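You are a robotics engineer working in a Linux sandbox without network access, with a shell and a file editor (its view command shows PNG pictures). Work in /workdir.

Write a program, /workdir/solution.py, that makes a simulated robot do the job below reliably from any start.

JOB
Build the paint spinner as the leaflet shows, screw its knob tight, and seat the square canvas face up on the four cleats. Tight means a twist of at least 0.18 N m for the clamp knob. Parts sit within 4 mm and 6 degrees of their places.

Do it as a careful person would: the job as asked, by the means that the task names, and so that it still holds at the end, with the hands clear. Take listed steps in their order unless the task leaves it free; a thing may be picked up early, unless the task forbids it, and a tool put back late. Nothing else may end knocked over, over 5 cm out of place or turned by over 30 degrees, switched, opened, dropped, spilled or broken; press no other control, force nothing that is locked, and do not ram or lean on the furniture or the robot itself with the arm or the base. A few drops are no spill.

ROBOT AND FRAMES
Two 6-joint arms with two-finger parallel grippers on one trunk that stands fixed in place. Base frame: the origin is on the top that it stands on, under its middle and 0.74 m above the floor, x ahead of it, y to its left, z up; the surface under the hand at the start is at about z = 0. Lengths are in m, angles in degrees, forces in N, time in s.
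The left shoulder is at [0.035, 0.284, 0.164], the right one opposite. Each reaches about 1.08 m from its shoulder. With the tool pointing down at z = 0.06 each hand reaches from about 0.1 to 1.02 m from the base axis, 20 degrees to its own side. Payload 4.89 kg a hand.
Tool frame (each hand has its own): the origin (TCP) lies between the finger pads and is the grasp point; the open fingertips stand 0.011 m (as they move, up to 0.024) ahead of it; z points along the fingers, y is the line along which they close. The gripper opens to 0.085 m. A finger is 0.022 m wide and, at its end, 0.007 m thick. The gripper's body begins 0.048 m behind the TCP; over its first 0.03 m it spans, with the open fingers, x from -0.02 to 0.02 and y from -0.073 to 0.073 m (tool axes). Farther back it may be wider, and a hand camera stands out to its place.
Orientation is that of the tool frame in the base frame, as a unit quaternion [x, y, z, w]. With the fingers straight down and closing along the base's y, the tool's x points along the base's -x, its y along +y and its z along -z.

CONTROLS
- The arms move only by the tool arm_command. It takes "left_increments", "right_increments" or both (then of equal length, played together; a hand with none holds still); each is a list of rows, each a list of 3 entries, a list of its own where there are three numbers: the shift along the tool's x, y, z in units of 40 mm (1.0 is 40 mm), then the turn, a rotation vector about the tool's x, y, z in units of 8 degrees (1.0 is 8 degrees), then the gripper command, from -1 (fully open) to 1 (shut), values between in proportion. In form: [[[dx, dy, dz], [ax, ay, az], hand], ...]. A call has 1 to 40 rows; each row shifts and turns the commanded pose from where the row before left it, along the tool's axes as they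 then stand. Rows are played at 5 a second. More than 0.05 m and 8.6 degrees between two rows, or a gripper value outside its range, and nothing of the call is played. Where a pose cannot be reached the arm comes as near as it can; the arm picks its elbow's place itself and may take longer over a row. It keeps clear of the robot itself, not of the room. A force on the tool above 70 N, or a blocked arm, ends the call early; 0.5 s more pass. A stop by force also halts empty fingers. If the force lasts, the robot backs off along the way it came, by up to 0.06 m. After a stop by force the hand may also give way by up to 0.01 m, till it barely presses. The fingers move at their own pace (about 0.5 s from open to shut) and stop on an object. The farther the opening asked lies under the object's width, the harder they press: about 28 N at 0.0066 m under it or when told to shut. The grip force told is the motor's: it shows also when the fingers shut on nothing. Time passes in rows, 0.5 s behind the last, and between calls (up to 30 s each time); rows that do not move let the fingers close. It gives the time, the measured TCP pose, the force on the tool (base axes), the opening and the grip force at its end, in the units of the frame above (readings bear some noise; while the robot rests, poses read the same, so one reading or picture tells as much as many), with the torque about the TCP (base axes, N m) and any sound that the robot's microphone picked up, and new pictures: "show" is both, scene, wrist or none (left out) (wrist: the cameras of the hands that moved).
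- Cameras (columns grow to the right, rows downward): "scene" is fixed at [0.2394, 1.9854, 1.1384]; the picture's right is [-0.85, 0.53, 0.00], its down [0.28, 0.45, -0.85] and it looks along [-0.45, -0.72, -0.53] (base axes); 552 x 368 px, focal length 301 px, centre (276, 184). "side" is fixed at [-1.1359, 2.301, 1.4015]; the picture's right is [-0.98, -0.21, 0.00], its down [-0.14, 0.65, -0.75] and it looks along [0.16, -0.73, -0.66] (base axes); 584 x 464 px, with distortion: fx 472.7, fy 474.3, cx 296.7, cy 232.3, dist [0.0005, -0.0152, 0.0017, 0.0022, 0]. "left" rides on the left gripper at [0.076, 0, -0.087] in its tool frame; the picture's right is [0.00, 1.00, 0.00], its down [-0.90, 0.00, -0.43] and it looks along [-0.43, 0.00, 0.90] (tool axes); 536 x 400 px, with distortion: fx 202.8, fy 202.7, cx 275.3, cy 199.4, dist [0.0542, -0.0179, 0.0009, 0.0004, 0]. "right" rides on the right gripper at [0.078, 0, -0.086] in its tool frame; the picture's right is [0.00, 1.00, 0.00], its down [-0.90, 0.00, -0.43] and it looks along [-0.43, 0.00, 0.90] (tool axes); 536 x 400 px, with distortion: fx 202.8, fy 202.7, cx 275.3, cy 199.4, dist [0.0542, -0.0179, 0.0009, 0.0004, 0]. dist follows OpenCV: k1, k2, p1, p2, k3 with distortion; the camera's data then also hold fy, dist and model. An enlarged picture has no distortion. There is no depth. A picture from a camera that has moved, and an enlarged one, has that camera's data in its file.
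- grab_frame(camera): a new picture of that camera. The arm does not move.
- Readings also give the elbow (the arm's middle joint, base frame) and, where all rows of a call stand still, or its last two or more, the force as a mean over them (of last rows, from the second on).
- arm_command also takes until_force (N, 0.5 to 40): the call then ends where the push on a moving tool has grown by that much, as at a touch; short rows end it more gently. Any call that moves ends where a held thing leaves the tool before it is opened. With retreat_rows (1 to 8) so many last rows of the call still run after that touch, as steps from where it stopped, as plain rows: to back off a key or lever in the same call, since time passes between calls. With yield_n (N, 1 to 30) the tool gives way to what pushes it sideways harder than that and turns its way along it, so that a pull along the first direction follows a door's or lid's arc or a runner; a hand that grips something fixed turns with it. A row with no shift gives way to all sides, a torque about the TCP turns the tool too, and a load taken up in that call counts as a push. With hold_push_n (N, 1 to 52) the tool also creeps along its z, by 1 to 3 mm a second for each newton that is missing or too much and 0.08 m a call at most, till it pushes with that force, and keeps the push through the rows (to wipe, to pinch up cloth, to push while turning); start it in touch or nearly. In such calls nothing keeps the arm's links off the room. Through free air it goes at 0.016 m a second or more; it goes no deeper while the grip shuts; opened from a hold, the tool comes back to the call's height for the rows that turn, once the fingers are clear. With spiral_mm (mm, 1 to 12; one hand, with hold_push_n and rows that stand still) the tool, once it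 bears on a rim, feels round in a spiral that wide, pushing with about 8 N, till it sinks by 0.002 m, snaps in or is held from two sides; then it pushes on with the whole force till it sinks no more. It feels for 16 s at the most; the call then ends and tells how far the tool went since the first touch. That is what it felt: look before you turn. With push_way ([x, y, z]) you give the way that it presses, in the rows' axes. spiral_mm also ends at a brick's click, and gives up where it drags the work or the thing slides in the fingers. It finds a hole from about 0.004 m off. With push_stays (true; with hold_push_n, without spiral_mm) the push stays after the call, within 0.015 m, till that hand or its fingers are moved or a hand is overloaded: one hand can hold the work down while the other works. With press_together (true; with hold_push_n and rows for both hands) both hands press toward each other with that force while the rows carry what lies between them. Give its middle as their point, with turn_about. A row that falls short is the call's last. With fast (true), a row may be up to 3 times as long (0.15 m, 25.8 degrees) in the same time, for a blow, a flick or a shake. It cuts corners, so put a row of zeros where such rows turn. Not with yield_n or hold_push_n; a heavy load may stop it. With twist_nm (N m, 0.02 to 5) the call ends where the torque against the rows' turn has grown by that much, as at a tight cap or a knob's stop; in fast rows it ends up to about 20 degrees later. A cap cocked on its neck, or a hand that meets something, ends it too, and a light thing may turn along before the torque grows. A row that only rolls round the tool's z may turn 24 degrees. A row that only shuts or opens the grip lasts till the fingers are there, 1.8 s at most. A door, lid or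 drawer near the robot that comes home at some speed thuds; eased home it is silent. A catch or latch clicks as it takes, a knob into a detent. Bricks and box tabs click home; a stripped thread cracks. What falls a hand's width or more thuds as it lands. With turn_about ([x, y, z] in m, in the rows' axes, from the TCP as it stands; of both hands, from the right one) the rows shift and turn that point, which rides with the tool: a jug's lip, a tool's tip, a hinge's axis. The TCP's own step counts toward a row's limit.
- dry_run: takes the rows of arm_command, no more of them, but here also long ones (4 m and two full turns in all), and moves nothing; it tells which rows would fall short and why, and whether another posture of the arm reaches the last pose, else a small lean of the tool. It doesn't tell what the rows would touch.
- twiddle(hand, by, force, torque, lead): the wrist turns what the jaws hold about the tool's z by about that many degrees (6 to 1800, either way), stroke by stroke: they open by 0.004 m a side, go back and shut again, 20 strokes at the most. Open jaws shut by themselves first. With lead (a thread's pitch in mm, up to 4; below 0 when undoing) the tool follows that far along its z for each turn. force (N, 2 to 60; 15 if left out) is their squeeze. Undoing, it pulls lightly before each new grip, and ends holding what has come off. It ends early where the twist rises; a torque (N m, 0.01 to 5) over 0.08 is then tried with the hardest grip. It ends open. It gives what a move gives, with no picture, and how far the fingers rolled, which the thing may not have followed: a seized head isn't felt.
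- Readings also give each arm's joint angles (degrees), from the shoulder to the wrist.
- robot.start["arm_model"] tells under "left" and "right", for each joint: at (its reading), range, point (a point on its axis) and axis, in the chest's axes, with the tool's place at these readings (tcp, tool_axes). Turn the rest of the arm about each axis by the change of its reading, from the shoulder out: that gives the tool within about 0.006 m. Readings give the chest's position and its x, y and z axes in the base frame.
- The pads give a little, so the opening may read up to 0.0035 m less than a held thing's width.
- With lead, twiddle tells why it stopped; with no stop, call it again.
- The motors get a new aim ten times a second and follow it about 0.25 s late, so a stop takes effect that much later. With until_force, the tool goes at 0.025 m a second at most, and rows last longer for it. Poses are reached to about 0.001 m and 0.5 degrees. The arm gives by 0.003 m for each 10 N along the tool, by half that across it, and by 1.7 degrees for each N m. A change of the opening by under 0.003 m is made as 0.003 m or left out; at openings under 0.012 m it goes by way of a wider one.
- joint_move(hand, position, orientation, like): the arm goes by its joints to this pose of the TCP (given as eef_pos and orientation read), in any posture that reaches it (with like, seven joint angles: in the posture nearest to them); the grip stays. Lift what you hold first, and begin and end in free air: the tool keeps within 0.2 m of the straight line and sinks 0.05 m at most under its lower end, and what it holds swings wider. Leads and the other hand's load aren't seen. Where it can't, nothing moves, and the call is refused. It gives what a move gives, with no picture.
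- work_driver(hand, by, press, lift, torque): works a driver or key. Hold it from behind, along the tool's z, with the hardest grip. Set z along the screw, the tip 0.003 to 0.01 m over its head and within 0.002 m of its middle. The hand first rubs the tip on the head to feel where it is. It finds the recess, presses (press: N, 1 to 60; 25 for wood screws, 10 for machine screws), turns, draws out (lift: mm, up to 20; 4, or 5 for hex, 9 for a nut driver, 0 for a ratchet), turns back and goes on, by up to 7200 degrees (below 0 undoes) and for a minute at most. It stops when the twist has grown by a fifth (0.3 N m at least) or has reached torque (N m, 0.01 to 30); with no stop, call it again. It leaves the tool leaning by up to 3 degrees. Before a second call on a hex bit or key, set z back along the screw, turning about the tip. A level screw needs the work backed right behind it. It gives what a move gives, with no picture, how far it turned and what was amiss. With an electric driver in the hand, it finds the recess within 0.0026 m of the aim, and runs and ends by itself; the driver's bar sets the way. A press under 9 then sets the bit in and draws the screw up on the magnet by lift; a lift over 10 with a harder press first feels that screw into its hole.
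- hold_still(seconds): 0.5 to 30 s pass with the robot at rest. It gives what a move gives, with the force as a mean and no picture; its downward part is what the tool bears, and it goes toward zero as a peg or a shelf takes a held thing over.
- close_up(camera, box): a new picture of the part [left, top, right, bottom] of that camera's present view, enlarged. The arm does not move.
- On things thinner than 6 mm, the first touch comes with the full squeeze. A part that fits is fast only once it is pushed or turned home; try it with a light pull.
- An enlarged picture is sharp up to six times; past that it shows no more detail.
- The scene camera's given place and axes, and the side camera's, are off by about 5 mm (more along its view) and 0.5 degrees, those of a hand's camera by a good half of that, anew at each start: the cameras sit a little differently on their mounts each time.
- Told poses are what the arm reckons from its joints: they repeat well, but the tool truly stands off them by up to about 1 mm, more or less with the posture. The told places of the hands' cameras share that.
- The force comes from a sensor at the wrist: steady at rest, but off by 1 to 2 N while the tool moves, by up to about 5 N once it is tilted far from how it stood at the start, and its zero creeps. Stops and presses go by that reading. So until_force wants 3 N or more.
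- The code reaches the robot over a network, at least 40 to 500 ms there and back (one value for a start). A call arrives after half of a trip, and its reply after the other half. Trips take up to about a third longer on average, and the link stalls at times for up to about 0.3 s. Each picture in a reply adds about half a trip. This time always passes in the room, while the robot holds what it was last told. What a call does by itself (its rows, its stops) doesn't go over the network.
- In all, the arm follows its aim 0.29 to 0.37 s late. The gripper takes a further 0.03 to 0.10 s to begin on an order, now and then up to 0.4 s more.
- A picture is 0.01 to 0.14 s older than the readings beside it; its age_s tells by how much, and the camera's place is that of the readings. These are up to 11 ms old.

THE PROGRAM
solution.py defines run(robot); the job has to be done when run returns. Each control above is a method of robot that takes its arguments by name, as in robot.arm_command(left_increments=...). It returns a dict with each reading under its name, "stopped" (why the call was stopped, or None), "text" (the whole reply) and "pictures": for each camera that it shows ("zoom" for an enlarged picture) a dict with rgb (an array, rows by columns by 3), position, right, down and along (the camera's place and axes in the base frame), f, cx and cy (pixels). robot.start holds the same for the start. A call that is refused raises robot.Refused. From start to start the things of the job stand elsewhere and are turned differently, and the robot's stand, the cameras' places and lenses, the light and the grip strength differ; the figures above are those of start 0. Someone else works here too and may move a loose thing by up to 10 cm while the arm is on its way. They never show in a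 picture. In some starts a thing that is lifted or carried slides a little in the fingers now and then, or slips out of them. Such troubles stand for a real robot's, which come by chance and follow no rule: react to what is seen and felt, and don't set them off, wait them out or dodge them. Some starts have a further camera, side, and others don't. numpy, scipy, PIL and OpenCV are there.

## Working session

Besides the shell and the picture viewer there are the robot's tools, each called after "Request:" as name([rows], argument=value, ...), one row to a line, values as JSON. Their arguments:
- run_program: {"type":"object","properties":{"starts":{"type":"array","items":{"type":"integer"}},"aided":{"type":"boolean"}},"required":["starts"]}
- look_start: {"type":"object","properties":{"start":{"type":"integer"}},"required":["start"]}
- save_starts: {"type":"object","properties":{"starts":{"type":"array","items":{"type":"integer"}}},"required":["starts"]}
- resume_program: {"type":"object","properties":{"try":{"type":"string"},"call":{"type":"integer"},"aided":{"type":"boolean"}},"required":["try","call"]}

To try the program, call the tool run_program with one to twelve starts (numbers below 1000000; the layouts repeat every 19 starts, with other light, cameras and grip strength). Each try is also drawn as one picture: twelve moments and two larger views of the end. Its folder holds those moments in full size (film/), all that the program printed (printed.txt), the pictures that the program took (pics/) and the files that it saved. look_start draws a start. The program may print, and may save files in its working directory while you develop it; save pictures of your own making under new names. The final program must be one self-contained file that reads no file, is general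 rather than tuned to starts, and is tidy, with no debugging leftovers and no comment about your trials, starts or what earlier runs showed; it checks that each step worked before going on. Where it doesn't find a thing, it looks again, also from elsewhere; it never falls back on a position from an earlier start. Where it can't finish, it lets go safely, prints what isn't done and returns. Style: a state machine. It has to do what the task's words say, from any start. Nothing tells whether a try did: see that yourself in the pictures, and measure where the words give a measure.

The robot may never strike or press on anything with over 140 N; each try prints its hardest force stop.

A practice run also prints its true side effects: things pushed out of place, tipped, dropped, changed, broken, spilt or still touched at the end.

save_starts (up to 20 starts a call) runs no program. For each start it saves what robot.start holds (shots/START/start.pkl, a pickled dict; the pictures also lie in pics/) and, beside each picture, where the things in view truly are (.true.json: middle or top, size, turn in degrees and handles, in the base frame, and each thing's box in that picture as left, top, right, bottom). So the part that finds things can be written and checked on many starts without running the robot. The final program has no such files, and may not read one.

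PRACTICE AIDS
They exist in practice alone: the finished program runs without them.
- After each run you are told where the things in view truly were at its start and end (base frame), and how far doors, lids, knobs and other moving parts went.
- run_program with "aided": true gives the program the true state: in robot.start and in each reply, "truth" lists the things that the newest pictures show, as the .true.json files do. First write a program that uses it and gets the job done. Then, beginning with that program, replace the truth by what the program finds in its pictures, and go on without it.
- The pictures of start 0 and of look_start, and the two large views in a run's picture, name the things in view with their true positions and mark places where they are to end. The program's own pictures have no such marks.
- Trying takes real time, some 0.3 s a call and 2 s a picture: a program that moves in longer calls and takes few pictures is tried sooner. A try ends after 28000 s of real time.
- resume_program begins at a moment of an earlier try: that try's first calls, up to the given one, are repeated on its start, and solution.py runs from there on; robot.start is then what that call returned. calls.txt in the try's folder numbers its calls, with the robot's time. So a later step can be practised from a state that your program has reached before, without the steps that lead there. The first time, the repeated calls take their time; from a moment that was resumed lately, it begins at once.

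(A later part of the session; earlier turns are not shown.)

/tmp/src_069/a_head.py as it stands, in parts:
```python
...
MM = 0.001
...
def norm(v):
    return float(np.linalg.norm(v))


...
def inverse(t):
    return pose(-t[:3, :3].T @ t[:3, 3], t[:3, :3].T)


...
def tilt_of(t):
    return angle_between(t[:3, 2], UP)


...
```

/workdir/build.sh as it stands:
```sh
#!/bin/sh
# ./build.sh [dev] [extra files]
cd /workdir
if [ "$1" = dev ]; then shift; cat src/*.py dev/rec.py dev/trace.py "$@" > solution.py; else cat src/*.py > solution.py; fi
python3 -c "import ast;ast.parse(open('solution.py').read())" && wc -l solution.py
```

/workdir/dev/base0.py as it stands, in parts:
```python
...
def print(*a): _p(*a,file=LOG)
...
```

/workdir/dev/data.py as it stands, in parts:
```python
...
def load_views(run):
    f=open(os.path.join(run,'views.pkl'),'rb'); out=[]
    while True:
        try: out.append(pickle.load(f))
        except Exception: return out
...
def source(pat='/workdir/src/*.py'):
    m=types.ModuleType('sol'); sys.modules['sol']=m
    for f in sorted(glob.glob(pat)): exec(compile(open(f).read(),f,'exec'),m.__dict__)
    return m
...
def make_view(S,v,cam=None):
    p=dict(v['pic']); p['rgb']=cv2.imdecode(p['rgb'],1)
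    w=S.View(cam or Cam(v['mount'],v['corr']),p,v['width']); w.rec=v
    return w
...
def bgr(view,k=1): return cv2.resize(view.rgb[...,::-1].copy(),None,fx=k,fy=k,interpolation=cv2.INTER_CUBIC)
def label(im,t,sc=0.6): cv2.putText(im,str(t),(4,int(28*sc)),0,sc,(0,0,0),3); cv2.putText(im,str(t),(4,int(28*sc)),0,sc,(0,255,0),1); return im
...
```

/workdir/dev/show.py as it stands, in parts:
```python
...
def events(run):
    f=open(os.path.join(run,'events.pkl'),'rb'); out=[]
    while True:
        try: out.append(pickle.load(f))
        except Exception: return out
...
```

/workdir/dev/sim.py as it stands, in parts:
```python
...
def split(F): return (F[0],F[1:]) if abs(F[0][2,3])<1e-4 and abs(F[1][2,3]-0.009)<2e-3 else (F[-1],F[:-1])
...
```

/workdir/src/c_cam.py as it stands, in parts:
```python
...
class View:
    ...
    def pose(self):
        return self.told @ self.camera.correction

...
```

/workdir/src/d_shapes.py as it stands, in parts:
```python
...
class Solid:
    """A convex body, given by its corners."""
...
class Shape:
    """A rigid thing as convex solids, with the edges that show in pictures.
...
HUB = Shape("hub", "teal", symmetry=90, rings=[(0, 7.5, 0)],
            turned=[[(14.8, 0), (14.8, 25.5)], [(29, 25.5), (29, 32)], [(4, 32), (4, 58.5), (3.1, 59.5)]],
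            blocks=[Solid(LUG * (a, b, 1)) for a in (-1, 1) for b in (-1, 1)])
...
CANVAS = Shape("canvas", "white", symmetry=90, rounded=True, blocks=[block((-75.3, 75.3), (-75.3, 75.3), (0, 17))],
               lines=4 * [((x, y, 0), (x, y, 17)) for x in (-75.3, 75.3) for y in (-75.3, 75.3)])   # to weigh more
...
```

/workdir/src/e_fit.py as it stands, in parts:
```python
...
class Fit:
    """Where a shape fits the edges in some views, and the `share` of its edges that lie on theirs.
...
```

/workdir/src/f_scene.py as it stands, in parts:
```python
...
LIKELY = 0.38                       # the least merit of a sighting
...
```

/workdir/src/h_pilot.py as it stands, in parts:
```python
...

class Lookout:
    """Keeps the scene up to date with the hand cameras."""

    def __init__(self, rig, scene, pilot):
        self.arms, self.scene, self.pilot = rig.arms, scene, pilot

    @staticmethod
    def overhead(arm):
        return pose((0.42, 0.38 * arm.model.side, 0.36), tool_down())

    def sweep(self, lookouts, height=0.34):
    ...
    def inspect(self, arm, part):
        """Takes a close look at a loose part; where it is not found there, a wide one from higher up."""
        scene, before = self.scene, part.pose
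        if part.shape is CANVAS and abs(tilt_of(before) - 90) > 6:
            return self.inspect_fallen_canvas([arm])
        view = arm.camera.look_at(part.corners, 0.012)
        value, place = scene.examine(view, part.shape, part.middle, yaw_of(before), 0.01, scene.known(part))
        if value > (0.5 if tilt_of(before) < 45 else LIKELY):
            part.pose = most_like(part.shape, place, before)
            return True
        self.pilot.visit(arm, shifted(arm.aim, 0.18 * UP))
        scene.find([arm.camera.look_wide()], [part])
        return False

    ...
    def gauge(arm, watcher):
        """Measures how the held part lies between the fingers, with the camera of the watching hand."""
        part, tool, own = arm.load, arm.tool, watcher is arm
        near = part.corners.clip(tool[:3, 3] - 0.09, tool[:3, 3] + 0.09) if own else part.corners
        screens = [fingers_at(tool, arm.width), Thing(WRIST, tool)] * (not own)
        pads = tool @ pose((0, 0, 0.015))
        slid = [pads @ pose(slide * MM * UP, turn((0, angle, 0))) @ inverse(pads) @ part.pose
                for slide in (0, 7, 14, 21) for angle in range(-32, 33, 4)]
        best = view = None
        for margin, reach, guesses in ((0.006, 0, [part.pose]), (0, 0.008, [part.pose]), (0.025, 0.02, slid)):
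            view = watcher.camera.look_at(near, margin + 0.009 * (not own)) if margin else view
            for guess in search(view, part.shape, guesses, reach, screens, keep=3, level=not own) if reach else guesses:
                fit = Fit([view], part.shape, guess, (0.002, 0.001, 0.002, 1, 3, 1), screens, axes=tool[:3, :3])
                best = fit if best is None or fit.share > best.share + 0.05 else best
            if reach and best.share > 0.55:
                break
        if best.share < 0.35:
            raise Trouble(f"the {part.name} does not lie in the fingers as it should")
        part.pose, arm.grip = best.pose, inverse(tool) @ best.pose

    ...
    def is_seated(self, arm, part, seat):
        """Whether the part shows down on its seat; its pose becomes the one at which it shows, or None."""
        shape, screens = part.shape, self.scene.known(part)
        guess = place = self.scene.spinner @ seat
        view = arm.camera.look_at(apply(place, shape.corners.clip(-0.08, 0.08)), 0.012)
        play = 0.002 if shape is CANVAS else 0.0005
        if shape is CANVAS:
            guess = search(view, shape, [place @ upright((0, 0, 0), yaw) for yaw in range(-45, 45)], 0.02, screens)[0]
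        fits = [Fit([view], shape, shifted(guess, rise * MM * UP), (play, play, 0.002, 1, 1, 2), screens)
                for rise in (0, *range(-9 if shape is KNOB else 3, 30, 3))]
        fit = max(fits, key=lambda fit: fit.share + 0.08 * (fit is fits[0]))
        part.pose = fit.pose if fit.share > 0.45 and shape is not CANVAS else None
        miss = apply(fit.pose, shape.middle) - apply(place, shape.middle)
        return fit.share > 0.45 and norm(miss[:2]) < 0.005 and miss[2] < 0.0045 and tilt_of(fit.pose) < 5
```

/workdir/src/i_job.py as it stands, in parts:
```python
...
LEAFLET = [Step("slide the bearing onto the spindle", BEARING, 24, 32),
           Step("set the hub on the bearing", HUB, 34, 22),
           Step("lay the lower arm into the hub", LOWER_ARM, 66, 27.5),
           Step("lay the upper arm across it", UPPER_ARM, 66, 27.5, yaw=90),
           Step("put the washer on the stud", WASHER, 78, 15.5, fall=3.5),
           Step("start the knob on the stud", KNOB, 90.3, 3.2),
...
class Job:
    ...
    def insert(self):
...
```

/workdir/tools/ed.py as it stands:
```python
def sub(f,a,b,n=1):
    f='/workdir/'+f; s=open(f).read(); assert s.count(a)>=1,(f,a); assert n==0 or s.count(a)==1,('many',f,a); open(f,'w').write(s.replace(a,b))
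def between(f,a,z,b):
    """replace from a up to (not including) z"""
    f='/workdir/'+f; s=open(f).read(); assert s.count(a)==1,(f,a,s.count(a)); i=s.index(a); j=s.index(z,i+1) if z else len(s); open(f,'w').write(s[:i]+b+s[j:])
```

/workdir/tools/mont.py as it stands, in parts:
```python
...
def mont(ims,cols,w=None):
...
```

View /tmp/m.png

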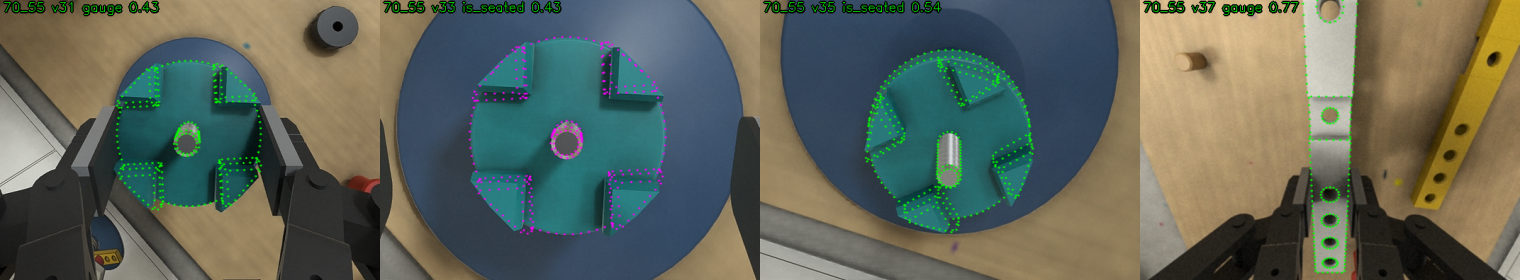

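```bash
cd /workdir && sed -n 120,164p src/d_shapes.py; grep -n "HUB" src/*.py | cut -c1-150
```

```text
    def distance(self, points):
        return np.min([solid.distance(points) for solid in self.solids], axis=0)


ARM_HOLES = (48, 69, 90, 111)       # mm from the middle of an arm; the cleats go into the second
HOLE_RINGS = ((5.6, 12), (4.25, 10.7), (4.25, 0))
THREAD_PITCH = 1.25                 # mm


def arm_shape(name, colour, notch_up):
    low, high = (0, 6) if notch_up else (6, 12)
    face = 12 if notch_up else 0
    sides = [((-122, 12 - face), (122, 12 - face)), ((-11.5, 6), (11.5, 6))]
    sides += [((s * x, z), (s * x2, z2)) for s in (-1, 1)
              for x, z, x2, z2 in ((11.5, face, 122, face), (122, 0, 122, 12), (11.5, 6, 11.5, face))]
    lines = [((x, y, z), (x2, y, z2)) for y in (-11, 11) for (x, z), (x2, z2) in sides]
    lines += [((s * x, -11, z), (s * x, 11, z)) for s in (-1, 1) for x, z in ((122, 0), (122, 12), (11.5, face))]
    return Shape(name, colour, symmetry=180, lines=lines,
                 bulk=[block((-122, -11.5), (-11, 11), (0, 12)), block((11.5, 122), (-11, 11), (0, 12)),
                       block((-12, 12), (-11, 11), (low, high))],
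                 rings=[(s * x, r, z) for s in (-1, 1) for x in ARM_HOLES for r, z in HOLE_RINGS]
                 + [(0, 4.4, high), (0, 5.7, low)])


FOOT = Shape("foot", "blue", turned=[[(67.5, 0), (67.5, 7), (30, 19)], [(17, 19), (17, 24)],
                                     [(6, 24), (6, 54.5), (4.5, 56)]])
SPINDLE_TIP = Shape("spindle", turned=[[(6, 54.5), (4.5, 56)]])
BEARING = Shape("bearing", "grey", turned=[[(15.9, 0), (15.9, 10)]],
                rings=[(0, 7.2, 0), (0, 15.9, 3.4), (0, 15.9, 6.6), (0, 7.2, 10)])
LUG = np.array([(x, y, z) for near, z in ((11.5, 32), (11.5, 39.7), (13.3, 42.5))
                for x, y in ((near, near), (near, 26.1), (26.1, near))]) * MM
HUB = Shape("hub", "teal", symmetry=90, rings=[(0, 7.5, 0)],
            turned=[[(14.8, 0), (14.8, 25.5)], [(29, 25.5), (29, 32)], [(4, 32), (4, 58.5), (3.1, 59.5)]],
            blocks=[Solid(LUG * (a, b, 1)) for a in (-1, 1) for b in (-1, 1)])
LOWER_ARM = arm_shape("lower arm", "white", notch_up=True)
UPPER_ARM = arm_shape("upper arm", "yellow", notch_up=False)
HOLE = Shape("hole", bulk=[block((-6, 6), (-6, 6), (10, 10.6))], rings=[(0, r, z) for r, z in HOLE_RINGS[:2]])
WASHER = Shape("washer", "brass", turned=[[(15, 0), (15.5, 0.5), (15.5, 3.5), (15, 4)]],
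               rings=[(0, 5.5, 0), (0, 5.5, 4)])
KNOB = Shape("knob", "black", turned=[[(9, 0), (9, 4.6)], [(17.6, 4.6), (17.3, 16)]], rings=[(0, 5.2, 0), (0, 4.3, 16)])
CLEAT = Shape("cleat", "red", turned=[[(2.6, 0), (3.95, 1.4), (3.95, 10.9)], [(9.35, 10.9), (9.35, 34.4)],
                                      [(13.6, 34.4), (13.4, 37.6)], [(5, 37.6), (5, 45.1), (2, 48)]])
CANVAS = Shape("canvas", "white", symmetry=90, rounded=True, blocks=[block((-75.3, 75.3), (-75.3, 75.3), (0, 17))],
               lines=4 * [((x, y, 0), (x, y, 17)) for x in (-75.3, 75.3) for y in (-75.3, 75.3)])   # to weigh more
TURNED_OVER = pose(2 * CANVAS.middle, turn((0, 180, 0)))
src/d_shapes.py:151:HUB = Shape("hub", "teal", symmetry=90, rings=[(0, 7.5, 0)],
src/f_scene.py:70:    if shape is HUB:
src/f_scene.py:101:        self.parts = [Thing(shape) for shape in (FOOT, BEARING, HUB, LOWER_ARM, UPPER_ARM, WASHER, KNOB,
src/g_plan.py:214:         HUB: [Hold(58, 29, 17, STEEP), Hold(8, 53, 44, STEEP, 1.5)], LOWER_ARM: ARM_HOLDS, UPPER_ARM: ARM_HOLDS,
src/i_job.py:17:           Step("set the hub on the bearing", HUB, 34, 22),
src/i_job.py:228:        if self.shape is HUB:
```

```bash
cd /workdir && export OMP_NUM_THREADS=1 OPENBLAS_NUM_THREADS=1 && cat > dev/t_lugs.py <<'E'
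import sys,time; sys.path.insert(0,'/workdir/dev')
from show import *
S=source(); MM=1e-3
def hub(a,b):
    fx,fy=np.sqrt(28.5**2-b*b),np.sqrt(28.5**2-a*a)
    L=np.array([(x,y,z) for d,z in((0,32),(0,39.7),(1.8,42.5)) for x,y in((a+d,b+d),(a+d,fy),(fx,b+d))])*MM
    return S.Shape("hub","teal",symmetry=90,rings=[(0,7.5,0)],turned=[[(14.8,0),(14.8,25.5)],[(29,25.5),(29,32)],[(4,32),(4,58.5),(3.1,59.5)]],blocks=[S.Solid(L*(p,q,1)) for p in(-1,1) for q in(-1,1)])
H={(a,b):hub(a,b) for a in(11,11.5,12,12.5,13,13.5) for b in(11,11.5,12,12.5,13,13.5) if abs(a-b)<.6 or 11.5 in(a,b)}; ims=[]
for run in sorted(sum((glob.glob('/workdir/runs/%s_*'%r) for r in('070','069','054')),[]),key=lambda r:int(r.split('start')[1])%19):
    n=int(run.split('start')[1]); E=[e for e in events(run) if e['kind']=='is_seated' and e['part']==2]
    if not E: continue
    e=E[0]; v=make_view(S,load_views(run)[e['v0']]); T=e['before']['spinner']@S.LEAFLET[1].seat
    F={k:S.Fit([v],h,T,(.001,.001,.002,1,1,2)) for k,h in H.items()}; k=max(F,key=lambda k:F[k].share)
    print(n%19,k,'%.2f/%.2f'%(F[k].share,F[11.5,11.5].share),end=' | ')
    if n in(36,55,56,57): ims.append(label(bgr(v),str(n)))
cv2.imwrite('/tmp/m.png',mont(ims,4,380))
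E
python3 dev/t_lugs.py
```

```text
0 (11.5, 11.5) 0.76/0.76 | 0 (11.5, 11.5) 0.78/0.78 | 1 (11.5, 11.5) 0.80/0.80 | 1 (11.5, 11.5) 0.77/0.77 | 2 (11.5, 11.5) 0.75/0.75 | 2 (11.5, 11.5) 0.77/0.77 | 3 (11.5, 11.5) 0.76/0.76 | 3 (11.5, 11.5) 0.79/0.79 | 4 (11.5, 11.5) 0.77/0.77 | 4 (11.5, 11.5) 0.79/0.79 | 5 (11.5, 11.5) 0.76/0.76 | 5 (11.5, 11.5) 0.75/0.75 | 6 (11.5, 11.5) 0.78/0.78 | 6 (11.5, 11.5) 0.77/0.77 | 7 (11.5, 11.5) 0.76/0.76 | 7 (11.5, 11.5) 0.70/0.70 | 8 (11.5, 11.5) 0.75/0.75 | 8 (11.5, 11.5) 0.72/0.72 | 9 (11.5, 11.5) 0.77/0.77 | 10 (11.5, 11.5) 0.76/0.76 | 11 (11.5, 11.5) 0.75/0.75 | 12 (11.5, 11.5) 0.79/0.79 | 12 (11.5, 11.5) 0.80/0.80 | 13 (11.5, 11.5) 0.79/0.79 | 13 (11.5, 11.5) 0.78/0.78 | 14 (11.5, 11.5) 0.78/0.78 | 14 (11.5, 11.5) 0.74/0.74 | 15 (11.5, 11.5) 0.80/0.80 | 15 (11.5, 11.5) 0.78/0.78 | 16 (11.5, 11.5) 0.75/0.75 | 16 (11.5, 11.5) 0.82/0.82 | 17 (12.5, 12.5) 0.65/0.43 | 17 (11.5, 11.5) 0.80/0.80 | 18 (11.5, 11.5) 0.73/0.73 | 18 (11.5, 11.5) 0.78/0.78 | 
```

View /tmp/m.png

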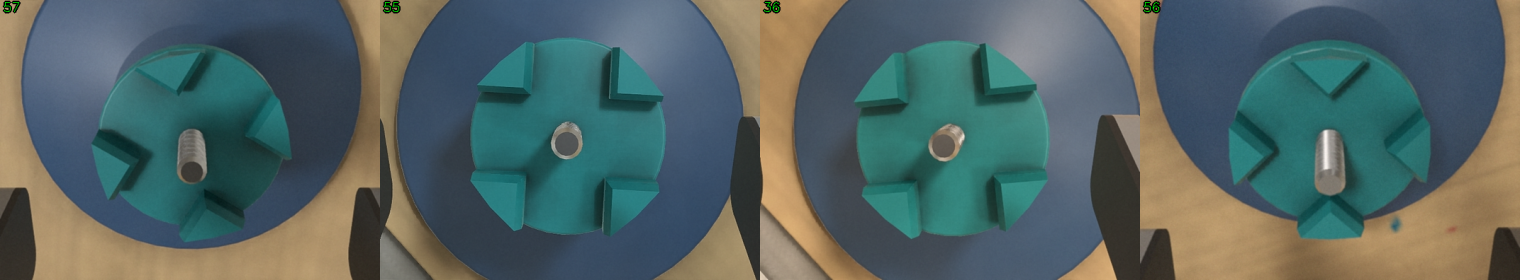

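```bash
cd /workdir && export OMP_NUM_THREADS=1 OPENBLAS_NUM_THREADS=1 && sed -e 's/^H=.*/H={(a,a):hub(a,a) for a in(11.5,11.7,11.85,12)}; ims=[]; A=[]/' -e "s/^    print(n%19.*/    A.append([f.share for f in F.values()])/" dev/t_lugs.py > /tmp/l.py && echo "A=np.sort(A,0); print(A[0].round(2),A[1].round(2),np.median(A,0).round(2))" >> /tmp/l.py && python3 /tmp/l.py; grep -E "^ +(is_seated|gauge|inspect|locate|hole)" runs/070_start55/log.txt | awk '{p=($5=="True"||$5=="False")?$6:$5; printf "%s:%s:%s ", substr($1,1,3),substr(p,1,4),$4}' | cut -c1-1500
```

```text
[0.43 0.42 0.42 0.47] [0.7  0.68 0.63 0.59] [0.77 0.73 0.67 0.63]
ins:bear:0.75 gau:bear:0.86 loc:foot:0.63 gau:bear:0.85 loc:foot:0.71 is_:bear:0.84 ins:hub:0.48 gau:hub:0.45 loc:foot:0.70 gau:hub:0.43 loc:foot:0.99 is_:hub:0.43 loc:foot:0.83 is_:hub:0.54 ins:lowe:0.65 gau:lowe:0.77 loc:hub:0.74 gau:lowe:0.62 loc:hub:0.73 is_:lowe:0.74 ins:uppe:0.70 gau:uppe:0.70 loc:hub:0.55 gau:uppe:0.66 loc:hub:0.56 is_:uppe:0.73 ins:wash:0.83 gau:wash:0.91 loc:hub:0.69 gau:wash:0.87 loc:hub:0.65 is_:wash:0.82 ins:knob:0.83 gau:knob:0.90 loc:hub:0.66 gau:knob:0.83 loc:hub:0.61 is_:knob:0.70 loc:hub:0.68 loc:hub:0.54 is_:knob:0.84 ins:clea:0.94 gau:clea:0.94 loc:hub:0.67 gau:clea:0.92 hol:[389:0.91 loc:hub:0.63 is_:clea:0.87 ins:clea:0.91 gau:clea:0.85 loc:hub:0.67 gau:clea:0.89 hol:[:0.73 loc:hub:0.64 is_:clea:0.86 ins:clea:0.88 gau:clea:0.81 loc:hub:0.64 gau:clea:0.83 hol:[:0.81 loc:hub:0.59 is_:clea:0.82 ins:clea:0.74 gau:clea:0.80 loc:hub:0.56 gau:clea:0.78 hol:[487:0.85 loc:hub:0.58 is_:clea:0.81 loc:hub:0.57 is_:clea:0.77 is_:clea:0.76 is_:clea:0.75 is_:clea:0.78 loc:hub:0.52 ins:canv:0.95 loc:hub:0.66 gau:canv:0.86 is_:canv:0.80 is_:canv:0.90 loc:hub:0.67 
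```

```bash
cd /workdir && cat > /tmp/e.py <<'E'
from ed import *
f='src/h_pilot.py'
sub(f,'''

class Lookout:''','''

def is_borne_out(shape, value, least):
    """Whether a fit is good enough; less is asked of the hub, as the spacing of its lugs may differ."""
    return value > least * (0.78 if shape is HUB else 1)


class Lookout:''')
sub(f,'''        if value > (0.5 if tilt_of(before) < 45 else LIKELY):''','''        if is_borne_out(part.shape, value, 0.5 if tilt_of(before) < 45 else LIKELY):''')
sub(f,'''        if best.share < 0.35:''','''        if not is_borne_out(part.shape, best.share, 0.35):''')
sub(f,'''        part.pose = fit.pose if fit.share > 0.45 and shape is not CANVAS else None''','''        shown = is_borne_out(shape, fit.share, 0.45)
        part.pose = fit.pose if shown and shape is not CANVAS else None''')
sub(f,'''        return fit.share > 0.45 and norm(miss[:2])''','''        return shown and norm(miss[:2])''')
E
PYTHONPATH=tools python3 /tmp/e.py; export OMP_NUM_THREADS=1 OPENBLAS_NUM_THREADS=1; timeout 300 python3 dev/sim.py 8-11 | tail -3 | cut -c1-200; ./build.sh dev
```

```text
10 ok t597 cpu15 ['detour cleat'] 
clean 3 of 4 time,cpu [613.      13.3333]
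2612 solution.py
```

Request:
run_program(starts=[66,67,68,69,70,71,72,73,74,85])

```text
start 66: the program ran to its end; ended at 953 s after 423 calls; force stops 0; side effects: none; picture: runs/071_start66/film.png
truly, at the start (base frame, m): spinner foot middle [0.402, 0.075, 0.037], turned -179.0 degrees; thrust bearing middle [0.174, 0.421, 0.014], turned -111.0 degrees; spinner hub middle [0.203, 0.095, 0.039], turned -47.0 degrees; lower arm middle [0.295, 0.33, 0.015], turned -90.0 degrees; upper arm middle [0.393, 0.343, 0.015], turned 107.0 degrees; canvas cleat middle [0.325, -0.219, 0.033], turned -151.0 degrees; canvas cleat middle [0.324, -0.292, 0.033], turned -167.0 degrees; square canvas middle [0.39, -0.185, 0.085], turned -90.0 degrees; spinner leaflet middle [0.585, 0.057, 0.133], turned -90.0 degrees; spinner board middle [0.305, 0.065, 0.017], turned -90.0 degrees; mailer leaflet middle [0.574, 0.585, 0.133], turned -90.0 degrees
truly, at the end (base frame, m): spinner foot middle [0.402, 0.075, 0.037], turned -179.0 degrees; thrust bearing middle [0.402, 0.075, 0.038], turned 89.0 degrees; spinner hub middle [0.402, 0.075, 0.073], turned -94.0 degrees; lower arm middle [0.403, 0.075, 0.081], turned 176.0 degrees; upper arm middle [0.402, 0.075, 0.081], turned 87.0 degrees; canvas cleat middle [0.472, 0.071, 0.1], turned 146.0 degrees; square canvas middle [0.403, 0.075, 0.122], turned 132.0 degrees
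GRASP: a pose is out of reach
CARRY: the cleat slipped out of the fingers
The spinner is built, its knob is tight and the canvas is seated.

start 67: the program ran to its end; ended at 943 s after 396 calls; force stops 0; side effects: none; picture: runs/071_start67/film.png
truly, at the start (base frame, m): spinner foot middle [0.416, -0.014, 0.037], turned 122.0 degrees; spinner hub middle [0.192, 0.343, 0.039], turned 116.0 degrees; lower arm middle [0.337, 0.341, 0.015], turned -103.0 degrees; upper arm middle [0.437, 0.332, 0.015], turned -105.0 degrees; canvas cleat middle [0.383, -0.17, 0.033], turned -154.0 degrees; canvas cleat middle [0.498, -0.258, 0.033], turned 177.0 degrees; canvas cleat middle [0.378, -0.308, 0.021], turned 93.0 degrees; square canvas middle [0.44, -0.235, 0.085], turned -90.0 degrees; spinner leaflet middle [0.63, 0.015, 0.133], turned -90.0 degrees; spinner board middle [0.355, 0.015, 0.017], turned -90.0 degrees
truly, at the end (base frame, m): spinner foot middle [0.416, -0.014, 0.037], turned 122.0 degrees; thrust bearing middle [0.416, -0.014, 0.038], turned -77.0 degrees; spinner hub middle [0.416, -0.014, 0.073], turned 43.0 degrees; lower arm middle [0.415, -0.014, 0.081], turned -136.0 degrees; upper arm middle [0.415, -0.014, 0.081], turned -46.0 degrees; canvas cleat middle [0.366, -0.062, 0.1], turned -146.0 degrees; canvas cleat middle [0.368, 0.036, 0.1], turned -3.0 degrees; canvas cleat middle [0.465, 0.035, 0.1], turned 18.0 degrees; canvas cleat middle [0.464, -0.063, 0.1], turned -120.0 degrees; square canvas middle [0.417, -0.014, 0.122], turned 179.0 degrees
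APPROACH: the cleat is not where it was
APPROACH: the cleat lies otherwise than it seemed to
The spinner is built, its knob is tight and the canvas is seated.

start 68: the program ran to its end; ended at 899 s after 377 calls; force stops 0; side effects: none; picture: runs/071_start68/film.png
truly, at the start (base frame, m): spinner foot middle [0.302, -0.07, 0.037], turned -147.0 degrees; thrust bearing middle [0.13, -0.2, 0.011], turned -139.0 degrees; spinner hub middle [0.21, 0.264, 0.039], turned -56.0 degrees; lower arm middle [0.294, 0.302, 0.015], turned 96.0 degrees; upper arm middle [0.367, 0.173, 0.015], turned 96.0 degrees; brass washer middle [0.192, -0.252, 0.019], turned -90.0 degrees; canvas cleat middle [0.271, -0.195, 0.033], turned -74.0 degrees; canvas cleat middle [0.314, -0.319, 0.033], turned 25.0 degrees; canvas cleat middle [0.296, -0.472, 0.033], turned -93.0 degrees; canvas cleat middle [0.447, -0.367, 0.033], turned 141.0 degrees; square canvas middle [0.387, -0.321, 0.085], turned -90.0 degrees; spinner leaflet middle [0.58, -0.085, 0.133], turned -90.0 degrees; spinner board middle [0.301, -0.072, 0.017], turned -90.0 degrees; mailer leaflet middle [0.574, 0.435, 0.133], turned -90.0 degrees
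truly, at the end (base frame, m): spinner foot middle [0.301, -0.07, 0.037], turned -147.0 degrees; thrust bearing middle [0.301, -0.069, 0.038], turned 162.0 degrees; spinner hub middle [0.302, -0.069, 0.073], turned -57.0 degrees; lower arm middle [0.302, -0.07, 0.081], turned 124.0 degrees; upper arm middle [0.301, -0.07, 0.081], turned -146.0 degrees; canvas cleat middle [0.341, -0.127, 0.1], turned 104.0 degrees; square canvas middle [0.302, -0.069, 0.122], turned -11.0 degrees
The spinner is built, its knob is tight and the canvas is seated.

start 69: the program ran to its end; ended at 1176 s after 509 calls; force stops 0; side effects: none; picture: runs/071_start69/film.png
truly, at the start (base frame, m): spinner foot middle [0.382, 0.072, 0.037], turned -180.0 degrees; thrust bearing middle [0.226, -0.03, 0.014], turned -60.0 degrees; spinner hub middle [0.244, 0.365, 0.039], turned -49.0 degrees; lower arm middle [0.332, 0.303, 0.015], turned -95.0 degrees; upper arm middle [0.436, 0.329, 0.015], turned -92.0 degrees; brass washer middle [0.235, -0.195, 0.019], turned -89.0 degrees; canvas cleat middle [0.35, -0.12, 0.033], turned -122.0 degrees; canvas cleat middle [0.388, -0.266, 0.033], turned 158.0 degrees; square canvas middle [0.431, -0.263, 0.085], turned -89.0 degrees; spinner leaflet middle [0.629, -0.037, 0.133], turned -89.0 degrees; mailer leaflet middle [0.624, 0.485, 0.133], turned -90.0 degrees; spinner board middle [0.344, -0.014, 0.017], turned -89.0 degrees
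truly, at the end (base frame, m): spinner foot middle [0.382, 0.072, 0.037], turned -180.0 degrees; thrust bearing middle [0.382, 0.072, 0.038], turned -31.0 degrees; spinner hub middle [0.381, 0.072, 0.073], turned 43.0 degrees; lower arm middle [0.381, 0.073, 0.081], turned -47.0 degrees; upper arm middle [0.381, 0.072, 0.081], turned 44.0 degrees; brass washer middle [0.381, 0.073, 0.089], turned 155.0 degrees; canvas cleat middle [0.335, 0.123, 0.1], turned 127.0 degrees; canvas cleat middle [0.332, 0.024, 0.1], turned 124.0 degrees; canvas cleat middle [0.431, 0.12, 0.1], turned 148.0 degrees; square canvas middle [0.38, 0.073, 0.122], turned 178.0 degrees
APPROACH: the cleat is not where it was
APPROACH: the cleat lies otherwise than it seemed to
APPROACH: the cleat is not where it was
APPROACH: the cleat lies otherwise than it seemed to
APPROACH: the cleat lies otherwise than it seemed to
APPROACH: the cleat lies otherwise than it seemed to
The spinner is built, its knob is tight and the canvas is seated.

start 70: the program ran to its end; ended at 1003 s after 430 calls; force stops 0; side effects: none; picture: runs/071_start70/film.png
truly, at the start (base frame, m): spinner foot middle [0.37, 0.095, 0.037], turned 82.0 degrees; thrust bearing middle [0.248, 0.383, 0.014], turned -134.0 degrees; spinner hub middle [0.111, 0.154, 0.03], turned -112.0 degrees; lower arm middle [0.345, 0.33, 0.015], turned -90.0 degrees; upper arm middle [0.405, 0.33, 0.015], turned -90.0 degrees; canvas cleat middle [0.334, -0.032, 0.033], turned -96.0 degrees; canvas cleat middle [0.379, -0.225, 0.033], turned 96.0 degrees; canvas cleat middle [0.486, -0.275, 0.033], turned 173.0 degrees; canvas cleat middle [0.412, -0.309, 0.033], turned -94.0 degrees; square canvas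 middle [0.44, -0.185, 0.085], turned -90.0 degrees; spinner leaflet middle [0.635, 0.05, 0.133], turned -89.0 degrees; mailer leaflet middle [0.624, 0.585, 0.133], turned -90.0 degrees; spinner board middle [0.355, 0.065, 0.017], turned -90.0 degrees
truly, at the end (base frame, m): spinner foot middle [0.37, 0.095, 0.037], turned 82.0 degrees; thrust bearing middle [0.37, 0.094, 0.038], turned 87.0 degrees; spinner hub middle [0.37, 0.095, 0.073], turned -144.0 degrees; lower arm middle [0.37, 0.095, 0.081], turned -53.0 degrees; upper arm middle [0.37, 0.094, 0.081], turned 37.0 degrees; canvas cleat middle [0.412, 0.039, 0.1], turned -121.0 degrees; canvas cleat middle [0.314, 0.052, 0.1], turned 42.0 degrees; canvas cleat middle [0.425, 0.137, 0.1], turned -75.0 degrees; square canvas middle [0.37, 0.095, 0.122], turned 172.0 degrees
APPROACH: the bearing is not where it was
GRASP: the bearing slipped out of the fingers
The spinner is built, its knob is tight and the canvas is seated.

start 71: the program ran to its end; ended at 1719 s after 988 calls; force stops 0; side effects: none; picture: runs/071_start71/film.png
truly, at the start (base frame, m): spinner foot middle [0.331, -0.058, 0.037], turned 144.0 degrees; thrust bearing middle [0.295, 0.092, 0.014], turned 45.0 degrees; spinner hub middle [0.209, 0.27, 0.039], turned -144.0 degrees; lower arm middle [0.34, 0.265, 0.015], turned -81.0 degrees; upper arm middle [0.483, 0.248, 0.015], turned -94.0 degrees; canvas cleat middle [0.476, 0.074, 0.033], turned -109.0 degrees; canvas cleat middle [0.338, -0.421, 0.033], turned -128.0 degrees; canvas cleat middle [0.478, -0.295, 0.033], turned -16.0 degrees; canvas cleat middle [0.369, -0.336, 0.033], turned 174.0 degrees; square canvas middle [0.44, -0.285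, 0.085], turned -90.0 degrees; mailer leaflet middle [0.624, 0.485, 0.133], turned -90.0 degrees; spinner leaflet middle [0.634, -0.029, 0.133], turned -90.0 degrees; spinner board middle [0.355, -0.035, 0.017], turned -90.0 degrees
truly, at the end (base frame, m): spinner foot middle [0.331, -0.058, 0.037], turned 144.0 degrees; thrust bearing middle [0.332, -0.058, 0.038], turned -6.0 degrees; spinner hub middle [0.331, -0.058, 0.073], turned -137.0 degrees; lower arm middle [0.331, -0.058, 0.081], turned 43.0 degrees; upper arm middle [0.331, -0.058, 0.081], turned -46.0 degrees; canvas cleat middle [0.53, -0.025, 0.014], turned -160.0 degrees; canvas cleat middle [0.28, -0.105, 0.1], turned 59.0 degrees; canvas cleat middle [0.379, -0.108, 0.1], turned -166.0 degrees; canvas cleat middle [0.283, -0.008, 0.1], turned 177.0 degrees; square canvas middle [0.44, -0.285, 0.085], turned -90.0 degrees; clamp knob middle [0.331, -0.058, 0.099], turned -149.0 degrees
APPROACH: the cleat is not where it was
APPROACH: the cleat lies otherwise than it seemed to
PLAN: there is no way to take hold of the cleat
INSERT: the spinner has moved or turned
APPROACH: the cleat lies otherwise than it seemed to
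SURVEY: not found: cleat
SURVEY: not found: cleat
SURVEY: not found: cleat
SURVEY: not found: cleat
SURVEY: not found: cleat
SURVEY: not found: cleat
SURVEY: not found: cleat
SURVEY: not found: cleat
SURVEY: not found: cleat
Not done: put in a cleat; seat the canvas

start 72: the program ran to its end; ended at 818 s after 370 calls; force stops 0; side effects: none; picture: runs/071_start72/film.png
truly, at the start (base frame, m): spinner foot middle [0.303, 0.042, 0.037], turned -73.0 degrees; thrust bearing middle [0.162, 0.064, 0.014], turned 104.0 degrees; spinner hub middle [0.228, 0.419, 0.039], turned -85.0 degrees; lower arm middle [0.295, 0.33, 0.015], turned -90.0 degrees; upper arm middle [0.337, 0.319, 0.015], turned -88.0 degrees; brass washer middle [0.195, -0.115, 0.019], turned -90.0 degrees; canvas cleat middle [0.436, 0.026, 0.033], turned 60.0 degrees; canvas cleat middle [0.343, -0.291, 0.033], turned 179.0 degrees; canvas cleat middle [0.273, -0.353, 0.024], turned 59.0 degrees; canvas cleat middle [0.329, -0.208, 0.033], turned -169.0 degrees; square canvas middle [0.39, -0.185, 0.085], turned -90.0 degrees; clamp knob middle [0.052, -0.082, 0.008], turned 177.0 degrees; spinner leaflet middle [0.58, 0.065, 0.133], turned -90.0 degrees; spinner board middle [0.305, 0.065, 0.017], turned -90.0 degrees; mailer leaflet middle [0.574, 0.585, 0.133], turned -90.0 degrees
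truly, at the end (base frame, m): spinner foot middle [0.303, 0.042, 0.037], turned -73.0 degrees; thrust bearing middle [0.303, 0.043, 0.038], turned 90.0 degrees; spinner hub middle [0.303, 0.043, 0.073], turned -143.0 degrees; lower arm middle [0.303, 0.042, 0.081], turned -53.0 degrees; upper arm middle [0.302, 0.042, 0.081], turned -142.0 degrees; canvas cleat middle [0.26, 0.097, 0.1], turned -157.0 degrees; canvas cleat middle [0.247, 0.0, 0.1], turned -52.0 degrees; canvas cleat middle [0.357, 0.085, 0.1], turned -177.0 degrees; square canvas middle [0.302, 0.043, 0.122], turned 173.0 degrees
APPROACH: the washer is not where it was
The spinner is built, its knob is tight and the canvas is seated.

start 73: the program ran to its end; ended at 918 s after 414 calls; force stops 0; side effects: none; picture: runs/071_start73/film.png
truly, at the start (base frame, m): spinner foot middle [0.325, -0.009, 0.037], turned 101.0 degrees; spinner hub middle [0.213, 0.374, 0.039], turned -114.0 degrees; lower arm middle [0.345, 0.28, 0.015], turned -90.0 degrees; upper arm middle [0.439, 0.299, 0.015], turned -63.0 degrees; canvas cleat middle [0.402, -0.204, 0.033], turned 96.0 degrees; canvas cleat middle [0.481, -0.295, 0.033], turned 21.0 degrees; canvas cleat middle [0.388, -0.308, 0.033], turned -63.0 degrees; canvas cleat middle [0.335, -0.372, 0.033], turned 39.0 degrees; square canvas middle [0.44, -0.235, 0.085], turned -90.0 degrees; clamp knob middle [0.083, -0.09, 0.008], turned -152.0 degrees; spinner leaflet middle [0.637, 0.017, 0.133], turned -90.0 degrees; spinner board middle [0.355, 0.015, 0.017], turned -90.0 degrees
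truly, at the end (base frame, m): spinner foot middle [0.325, -0.009, 0.037], turned 101.0 degrees; thrust bearing middle [0.325, -0.009, 0.038], turned -137.0 degrees; spinner hub middle [0.325, -0.009, 0.073], turned 6.0 degrees; lower arm middle [0.325, -0.009, 0.081], turned 6.0 degrees; upper arm middle [0.325, -0.009, 0.081], turned -83.0 degrees; canvas cleat middle [0.394, -0.002, 0.1], turned 12.0 degrees; canvas cleat middle [0.318, 0.059, 0.1], turned 37.0 degrees; canvas cleat middle [0.257, -0.017, 0.1], turned -157.0 degrees; canvas cleat middle [0.334, -0.078, 0.1], turned 21.0 degrees; square canvas middle [0.326, -0.01, 0.122], turned 52.0 degrees; clamp knob middle [0.325, -0.009, 0.099], turned -170.0 degrees; spinner board middle [0.355, 0.015, 0.017], turned -90.0 degrees; spinner leaflet middle [0.637, 0.017, 0.133], turned -90.0 degrees
CARRY: joint_move was refused: it found no way there; nothing moved
CARRY: joint_move was refused: it found no way there; nothing moved
CARRY: joint_move was refused: it found no way there; nothing moved
AUDIT: a pose is out of reach
RECOVER: a pose is out of reach
RECOVER: a pose is out of reach
RECOVER: a pose is out of reach
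RECOVER: a pose is out of reach
RECOVER: a pose is out of reach
RECOVER: a pose is out of reach
RECOVER: a pose is out of reach
RECOVER: a pose is out of reach
RECOVER: a pose is out of reach
RECOVER: a pose is out of reach
RECOVER: a pose is out of reach
RECOVER: a pose is out of reach
Not done:

start 74: the program ran to its end; ended at 1012 s after 414 calls; force stops 0; side effects: none; picture: runs/071_start74/film.png
truly, at the start (base frame, m): spinner foot middle [0.438, -0.061, 0.037], turned -91.0 degrees; spinner hub middle [0.15, 0.237, 0.027], turned -125.0 degrees; lower arm middle [0.345, 0.23, 0.015], turned -90.0 degrees; upper arm middle [0.448, 0.257, 0.015], turned -99.0 degrees; canvas cleat middle [0.378, 0.075, 0.033], turned -31.0 degrees; canvas cleat middle [0.368, -0.477, 0.012], turned -162.0 degrees; canvas cleat middle [0.492, -0.357, 0.033], turned -172.0 degrees; canvas cleat middle [0.497, -0.267, 0.033], turned 95.0 degrees; square canvas middle [0.44, -0.285, 0.085], turned -90.0 degrees; clamp knob middle [0.298, -0.032, 0.017], turned -155.0 degrees; spinner leaflet middle [0.637, -0.071, 0.133], turned -91.0 degrees; mailer leaflet middle [0.624, 0.485, 0.133], turned -90.0 degrees; spinner board middle [0.355, -0.035, 0.017], turned -90.0 degrees
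truly, at the end (base frame, m): spinner foot middle [0.438, -0.061, 0.037], turned -91.0 degrees; thrust bearing middle [0.438, -0.061, 0.038], turned 71.0 degrees; spinner hub middle [0.438, -0.061, 0.073], turned -133.0 degrees; lower arm middle [0.438, -0.062, 0.081], turned -42.0 degrees; upper arm middle [0.438, -0.062, 0.081], turned 47.0 degrees; canvas cleat middle [0.386, -0.015, 0.1], turned -166.0 degrees; canvas cleat middle [0.49, -0.108, 0.1], turned 9.0 degrees; square canvas middle [0.438, -0.062, 0.122], turned 93.0 degrees
APPROACH: the cleat is not where it was
The spinner is built, its knob is tight and the canvas is seated.

start 85: the program ran to its end; ended at 1015 s after 430 calls; force stops 0; side effects: none; picture: runs/071_start85/film.png
truly, at the start (base frame, m): spinner foot middle [0.402, 0.075, 0.037], turned -179.0 degrees; thrust bearing middle [0.174, 0.421, 0.014], turned -111.0 degrees; spinner hub middle [0.203, 0.095, 0.039], turned -47.0 degrees; lower arm middle [0.295, 0.33, 0.015], turned -90.0 degrees; upper arm middle [0.393, 0.343, 0.015], turned 107.0 degrees; brass washer middle [0.195, -0.115, 0.019], turned -90.0 degrees; canvas cleat middle [0.285, -0.033, 0.033], turned 169.0 degrees; canvas cleat middle [0.311, -0.34, 0.033], turned 146.0 degrees; canvas cleat middle [0.325, -0.219, 0.033], turned -151.0 degrees; canvas cleat middle [0.324, -0.292, 0.033], turned -167.0 degrees; square canvas middle [0.39, -0.185, 0.085], turned -90.0 degrees; clamp knob middle [0.106, 0.086, 0.008], turned 102.0 degrees; spinner leaflet middle [0.585, 0.057, 0.133], turned -90.0 degrees; spinner board middle [0.305, 0.065, 0.017], turned -90.0 degrees; mailer leaflet middle [0.574, 0.585, 0.133], turned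 -90.0 degrees
truly, at the end (base frame, m): spinner foot middle [0.402, 0.075, 0.037], turned -179.0 degrees; thrust bearing middle [0.402, 0.076, 0.038], turned -104.0 degrees; spinner hub middle [0.402, 0.075, 0.073], turned -95.0 degrees; lower arm middle [0.402, 0.075, 0.081], turned 176.0 degrees; upper arm middle [0.402, 0.075, 0.081], turned 86.0 degrees; brass washer middle [0.401, 0.075, 0.089], turned -117.0 degrees; canvas cleat middle [0.397, 0.006, 0.1], turned 164.0 degrees; canvas cleat middle [0.471, 0.071, 0.1], turned -128.0 degrees; canvas cleat middle [0.406, 0.144, 0.1], turned -81.0 degrees; square canvas middle [0.402, 0.076, 0.122], turned 131.0 degrees; clamp knob middle [0.402, 0.075, 0.099], turned -92.0 degrees
GRASP: a pose is out of reach
SET_ASIDE: a pose is out of reach
SET_ASIDE: a pose is out of reach
SET_ASIDE: a pose is out of reach
SET_ASIDE: a pose is out of reach
SET_ASIDE: a pose is out of reach
SET_ASIDE: a pose is out of reach
SET_ASIDE: a pose is out of reach
SET_ASIDE: a pose is out of reach
SET_ASIDE: a pose is out of reach
SET_ASIDE: a pose is out of reach
CARRY: joint_move was refused: it found no way there; nothing moved
CARRY: joint_move was refused: it found no way there; nothing moved
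CARRY: joint_move was refused: it found no way there; nothing moved
The spinner is built, its knob is tight and the canvas is seated.
```

```bash
cd /workdir; short(){ sed -e 's/hand out of reach, approached as far as the arm can: row [0-9]* //' -e "s/{'until_force': \([0-9]*\)}/uf\1/" | grep -v "hold_st\|^RECOVER\|  feel" | cut -c1-200; }; echo 85; sed -n '6,24p' runs/071_start85/log.txt | short | tail -n +3; echo 66; grep -A8 "out of reach, app" runs/071_start66/log.txt | short; echo 73; awk '/^PLAN canvas/{f=1} f' runs/071_start73/log.txt | short | head -40
```

```text
85
    plan right detour cost 8.8+2.6 lean 40/39 w 31 [  63.   70.   27.   75.   56. -126.] [  34.   14.  127.  114.   60. -136.]
APPROACH bearing #47 t84 cpu19
    inspect v20 sh 0.84 True bearing [173.8 420.5  14. ] t0 y-6 
GRASP bearing #50 t106 cpu19
  #53 arm_com right uf5 [0.1816, 0.4213, 0.0363] F [0.2, 0.7, 0.9] w 0.0491  
  #55 arm_com right uf12 [0.1848, 0.4212, 0.0404] F [-0.6, 0.9, -0.2] w 0.0295  ["right (row 3: the arm would meet the robot's body; short by 0.004 m and 0.0 degrees)"]
TROUBLE grasp a pose is out of reach
SET_ASIDE bearing #56 t117 cpu19
  #57 arm_com right {} [0.1848, 0.4212, 0.0404] F [-0.6, 0.5, 0.1] w 0.0295  ["right (row 2: the arm would meet the robot's body; short by 0.015 m and 0.0 degrees)"]
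TROUBLE set_aside a pose is out of reach
SET_ASIDE bearing #58 t120 cpu19
  #59 arm_com right {} [0.1848, 0.4212, 0.0404] F [-0.6, 0.7, -0.1] w 0.0295  ["right (row 2: the arm would meet the robot's body; short by 0.02 m and 0.0 degrees)"]
TROUBLE set_aside a pose is out of reach
66
  #55 arm_com right uf12 [0.1809, 0.4217, 0.0384] F [0.2, 1.6, -0.9] w 0.0295  ["right (row 2: the arm would meet the robot's body; short by 0.004 m and 0.0 degrees)"]
TROUBLE grasp a pose is out of reach
CARRY bearing #56 t111 cpu17
    gauge v21 sh 0.82  bearing [174.1 422.   16. ] t1 y-7 d [ 0.2 -0.4 -0.1] r [-0.1 -0.6  0.1] w 29.5
INSERT bearing #58 t119 cpu17
    locate v22 sh 0.59  foot [402.4  75.9  37. ] t0 y0 
    gauge v23 sh 0.86  bearing [400.8  75.5 109.5] t2 y-165 d [ 0.4  0.3 -0.6] r [ 0.2  1.1 -0.2] w 29.5
73
PLAN canvas #329 t738 cpu35
    plan left  cost 0.5+8.7 lean 0/90 w 17 [ 50.  38.  65. 104.  90. -40.] [  51.    6.  153.   69. -103.  -90.]
APPROACH canvas #329 t738 cpu35
    locate v94 sh 0.59  hub [326.1  -9.   72.8] t0 y7 
    inspect v95 sh 0.92 True canvas [ 439.9 -234.2   84.4] t90 y-90 
GRASP canvas #335 t753 cpu36
  #338 arm_com left uf5 [0.4398, -0.2339, 0.1643] F [-0.3, -0.5, 0.4] w 0.0343  
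  #340 arm_com left uf12 [0.4395, -0.2336, 0.2134] F [-0.3, -0.3, -0.8] w 0.0172  
CARRY canvas #340 t763 cpu36
TROUBLE carry joint_move was refused: it found no way there; nothing moved
CARRY canvas #342 t772 cpu37
TROUBLE carry joint_move was refused: it found no way there; nothing moved
CARRY canvas #343 t774 cpu37
TROUBLE carry joint_move was refused: it found no way there; nothing moved
SET_ASIDE canvas #344 t776 cpu37
  #347 arm_com left {'until_force': 9, 'yield_n': 1.5} [0.4398, -0.2332, 0.1836] F [-0.4, -0.8, -0.1] w 0.0168  
  #348 arm_com left uf4 [0.4397, -0.233, 0.1649] F [-0.4, -0.4, 1.6] w 0.0168 TOUCH 
PLAN canvas #350 t791 cpu37
    plan left  cost 1.7+7.8 lean 14/90 w 17 [ 46.  32.  80. 123.  80. 137.] [  66.   13.  143.   66. -133.   90.]
APPROACH canvas #350 t791 cpu38
    locate v96 sh 0.57  hub [326.2  -9.3  72.8] t0 y7 
    inspect v97 sh 0.97 True canvas [ 439.1 -233.3   84.4] t90 y-91 
GRASP canvas #357 t813 cpu39
  #360 arm_com left uf5 [0.439, -0.2301, 0.1634] F [0.4, -0.6, 0.3] w 0.0351  
  #362 arm_com left uf12 [0.4393, -0.2299, 0.2134] F [0.7, -0.4, -1.4] w 0.0172  
CARRY canvas #362 t824 cpu39
  #364 joint_m left {'hand': 'left'} [0.2586, -0.189, 0.5489] F [0.7, -1.5, -2.1] w 0.0172  
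INSERT canvas #366 t840 cpu40
    locate v98 sh 0.70  hub [327.5  -8.7  72.8] t0 y6 
    gauge v99 sh 0.90  canvas [325.9  -9.7 161.3] t1 y52 d [0.5 0.3 0.6] r [ 0.1  0.3 -0.1] w 16.8
CHECK canvas #387 t873 cpu40
    is_seated v100 sh 0.93 True canvas None 
AUDIT  #388 t873 cpu40
    is_seated v101 sh 0.86 True canvas None 
    locate v102 sh 0.70  hub [326.7  -9.9  72.8] t0 y7 
  #393 joint_m left {'hand': 'left'} [-0.2756, 0.137, 0.277] F [-2.0, -0.4, 0.3] w 0.0273  
  #397 arm_com right {} [0.2509, 0.0355, 0.271] F [0.3, -0.4, -0.4] w 0.0363  ['right (row 18: the arm would meet the other arm; short by 0.007 m and 4.0 degrees)']
TROUBLE audit a pose is out of reach
  #398 arm_com right {} [0.2509, 0.0354, 0.2711] F [0.5, -0.5, -0.5] w 0.0363  ['right (row 1: the arm would meet the other arm; short by 0.025 m and 2.0 degrees)']
TROUBLE recover a pose is out of reach
```

```bash
cd /workdir && export OMP_NUM_THREADS=1 OPENBLAS_NUM_THREADS=1 && sed -i "s/^for r,calls in .*/for r,calls in (('071_start73',(341,397)),('071_start85',range(340,400))):/" /tmp/q.py && python3 /tmp/q.py | uniq | head -9; cat > dev/x_base.py <<'E'

def run(robot):
    import re
    r=robot.start; T=pose(r['right_eef_pos'],Rotation.from_quat(r['right_orientation']).as_matrix())
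    def ok(*pts):
        P=[T]+[pose(p,T[:3,:3]) for p in pts]
        rows=[[((inverse(a)@b)[:3,3]/.04).tolist(),[0,0,0],1] for a,b in zip(P,P[1:])]
        return 'meet' not in robot.dry_run(right_increments=rows)['text']
    for y in(.42,.36):
        out=[]
        for z in(.03,.04,.05,.07,.1,.13,.16,.2,.25,.3):
            lo,hi=.12,.3
            for _ in range(7):
                m=(lo+hi)/2
                if ok((.3,.42,.04),(.3,y,z),(m,y,z)): hi=m
                else: lo=m
            out.append((z,round(hi-.06,3)))
        print(y,out)
E
./build.sh dev dev/x_base.py
```

```text
071_start73 341 {'left': [10.0, 11.0, 34.0, 53.0, 15.0, -78.0], 'right': [-25.0, -22.0, 80.0, 58.0, 90.0, -14.0]}
    arm-arm 315 51 40 [424. -17. 817.  30.] [ 272. -370.  766.   43.]
071_start73 397 {'left': [-75.0, -18.0, 50.0, 32.0, 90.0, -15.0], 'right': [68.0, 11.0, 93.0, 85.0, 125.0, 100.0]}
    arm-arm 29 19 45 [162. 269. 528.  54.] [133. 158. 478.  43.]
071_start85 364 {'left': [25.0, -20.0, 115.0, 115.0, 85.0, -14.0], 'right': [1.0, -11.0, 97.0, 97.0, 11.0, 119.0]}
    arm-arm 151 59 51 [372. 101. 437.  36.] [441. -39. 588.  30.]
071_start85 366 {'left': [25.0, -20.0, 115.0, 115.0, 85.0, -14.0], 'right': [1.0, -11.0, 97.0, 97.0, 11.0, 119.0]}
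    arm-arm 151 59 51 [372. 101. 437.  36.] [441. -39. 588.  30.]
071_start85 368 {'left': [25.0, -20.0, 115.0, 115.0, 85.0, -14.0], 'right': [1.0, -11.0, 97.0, 97.0, 11.0, 119.0]}
2630 solution.py
```

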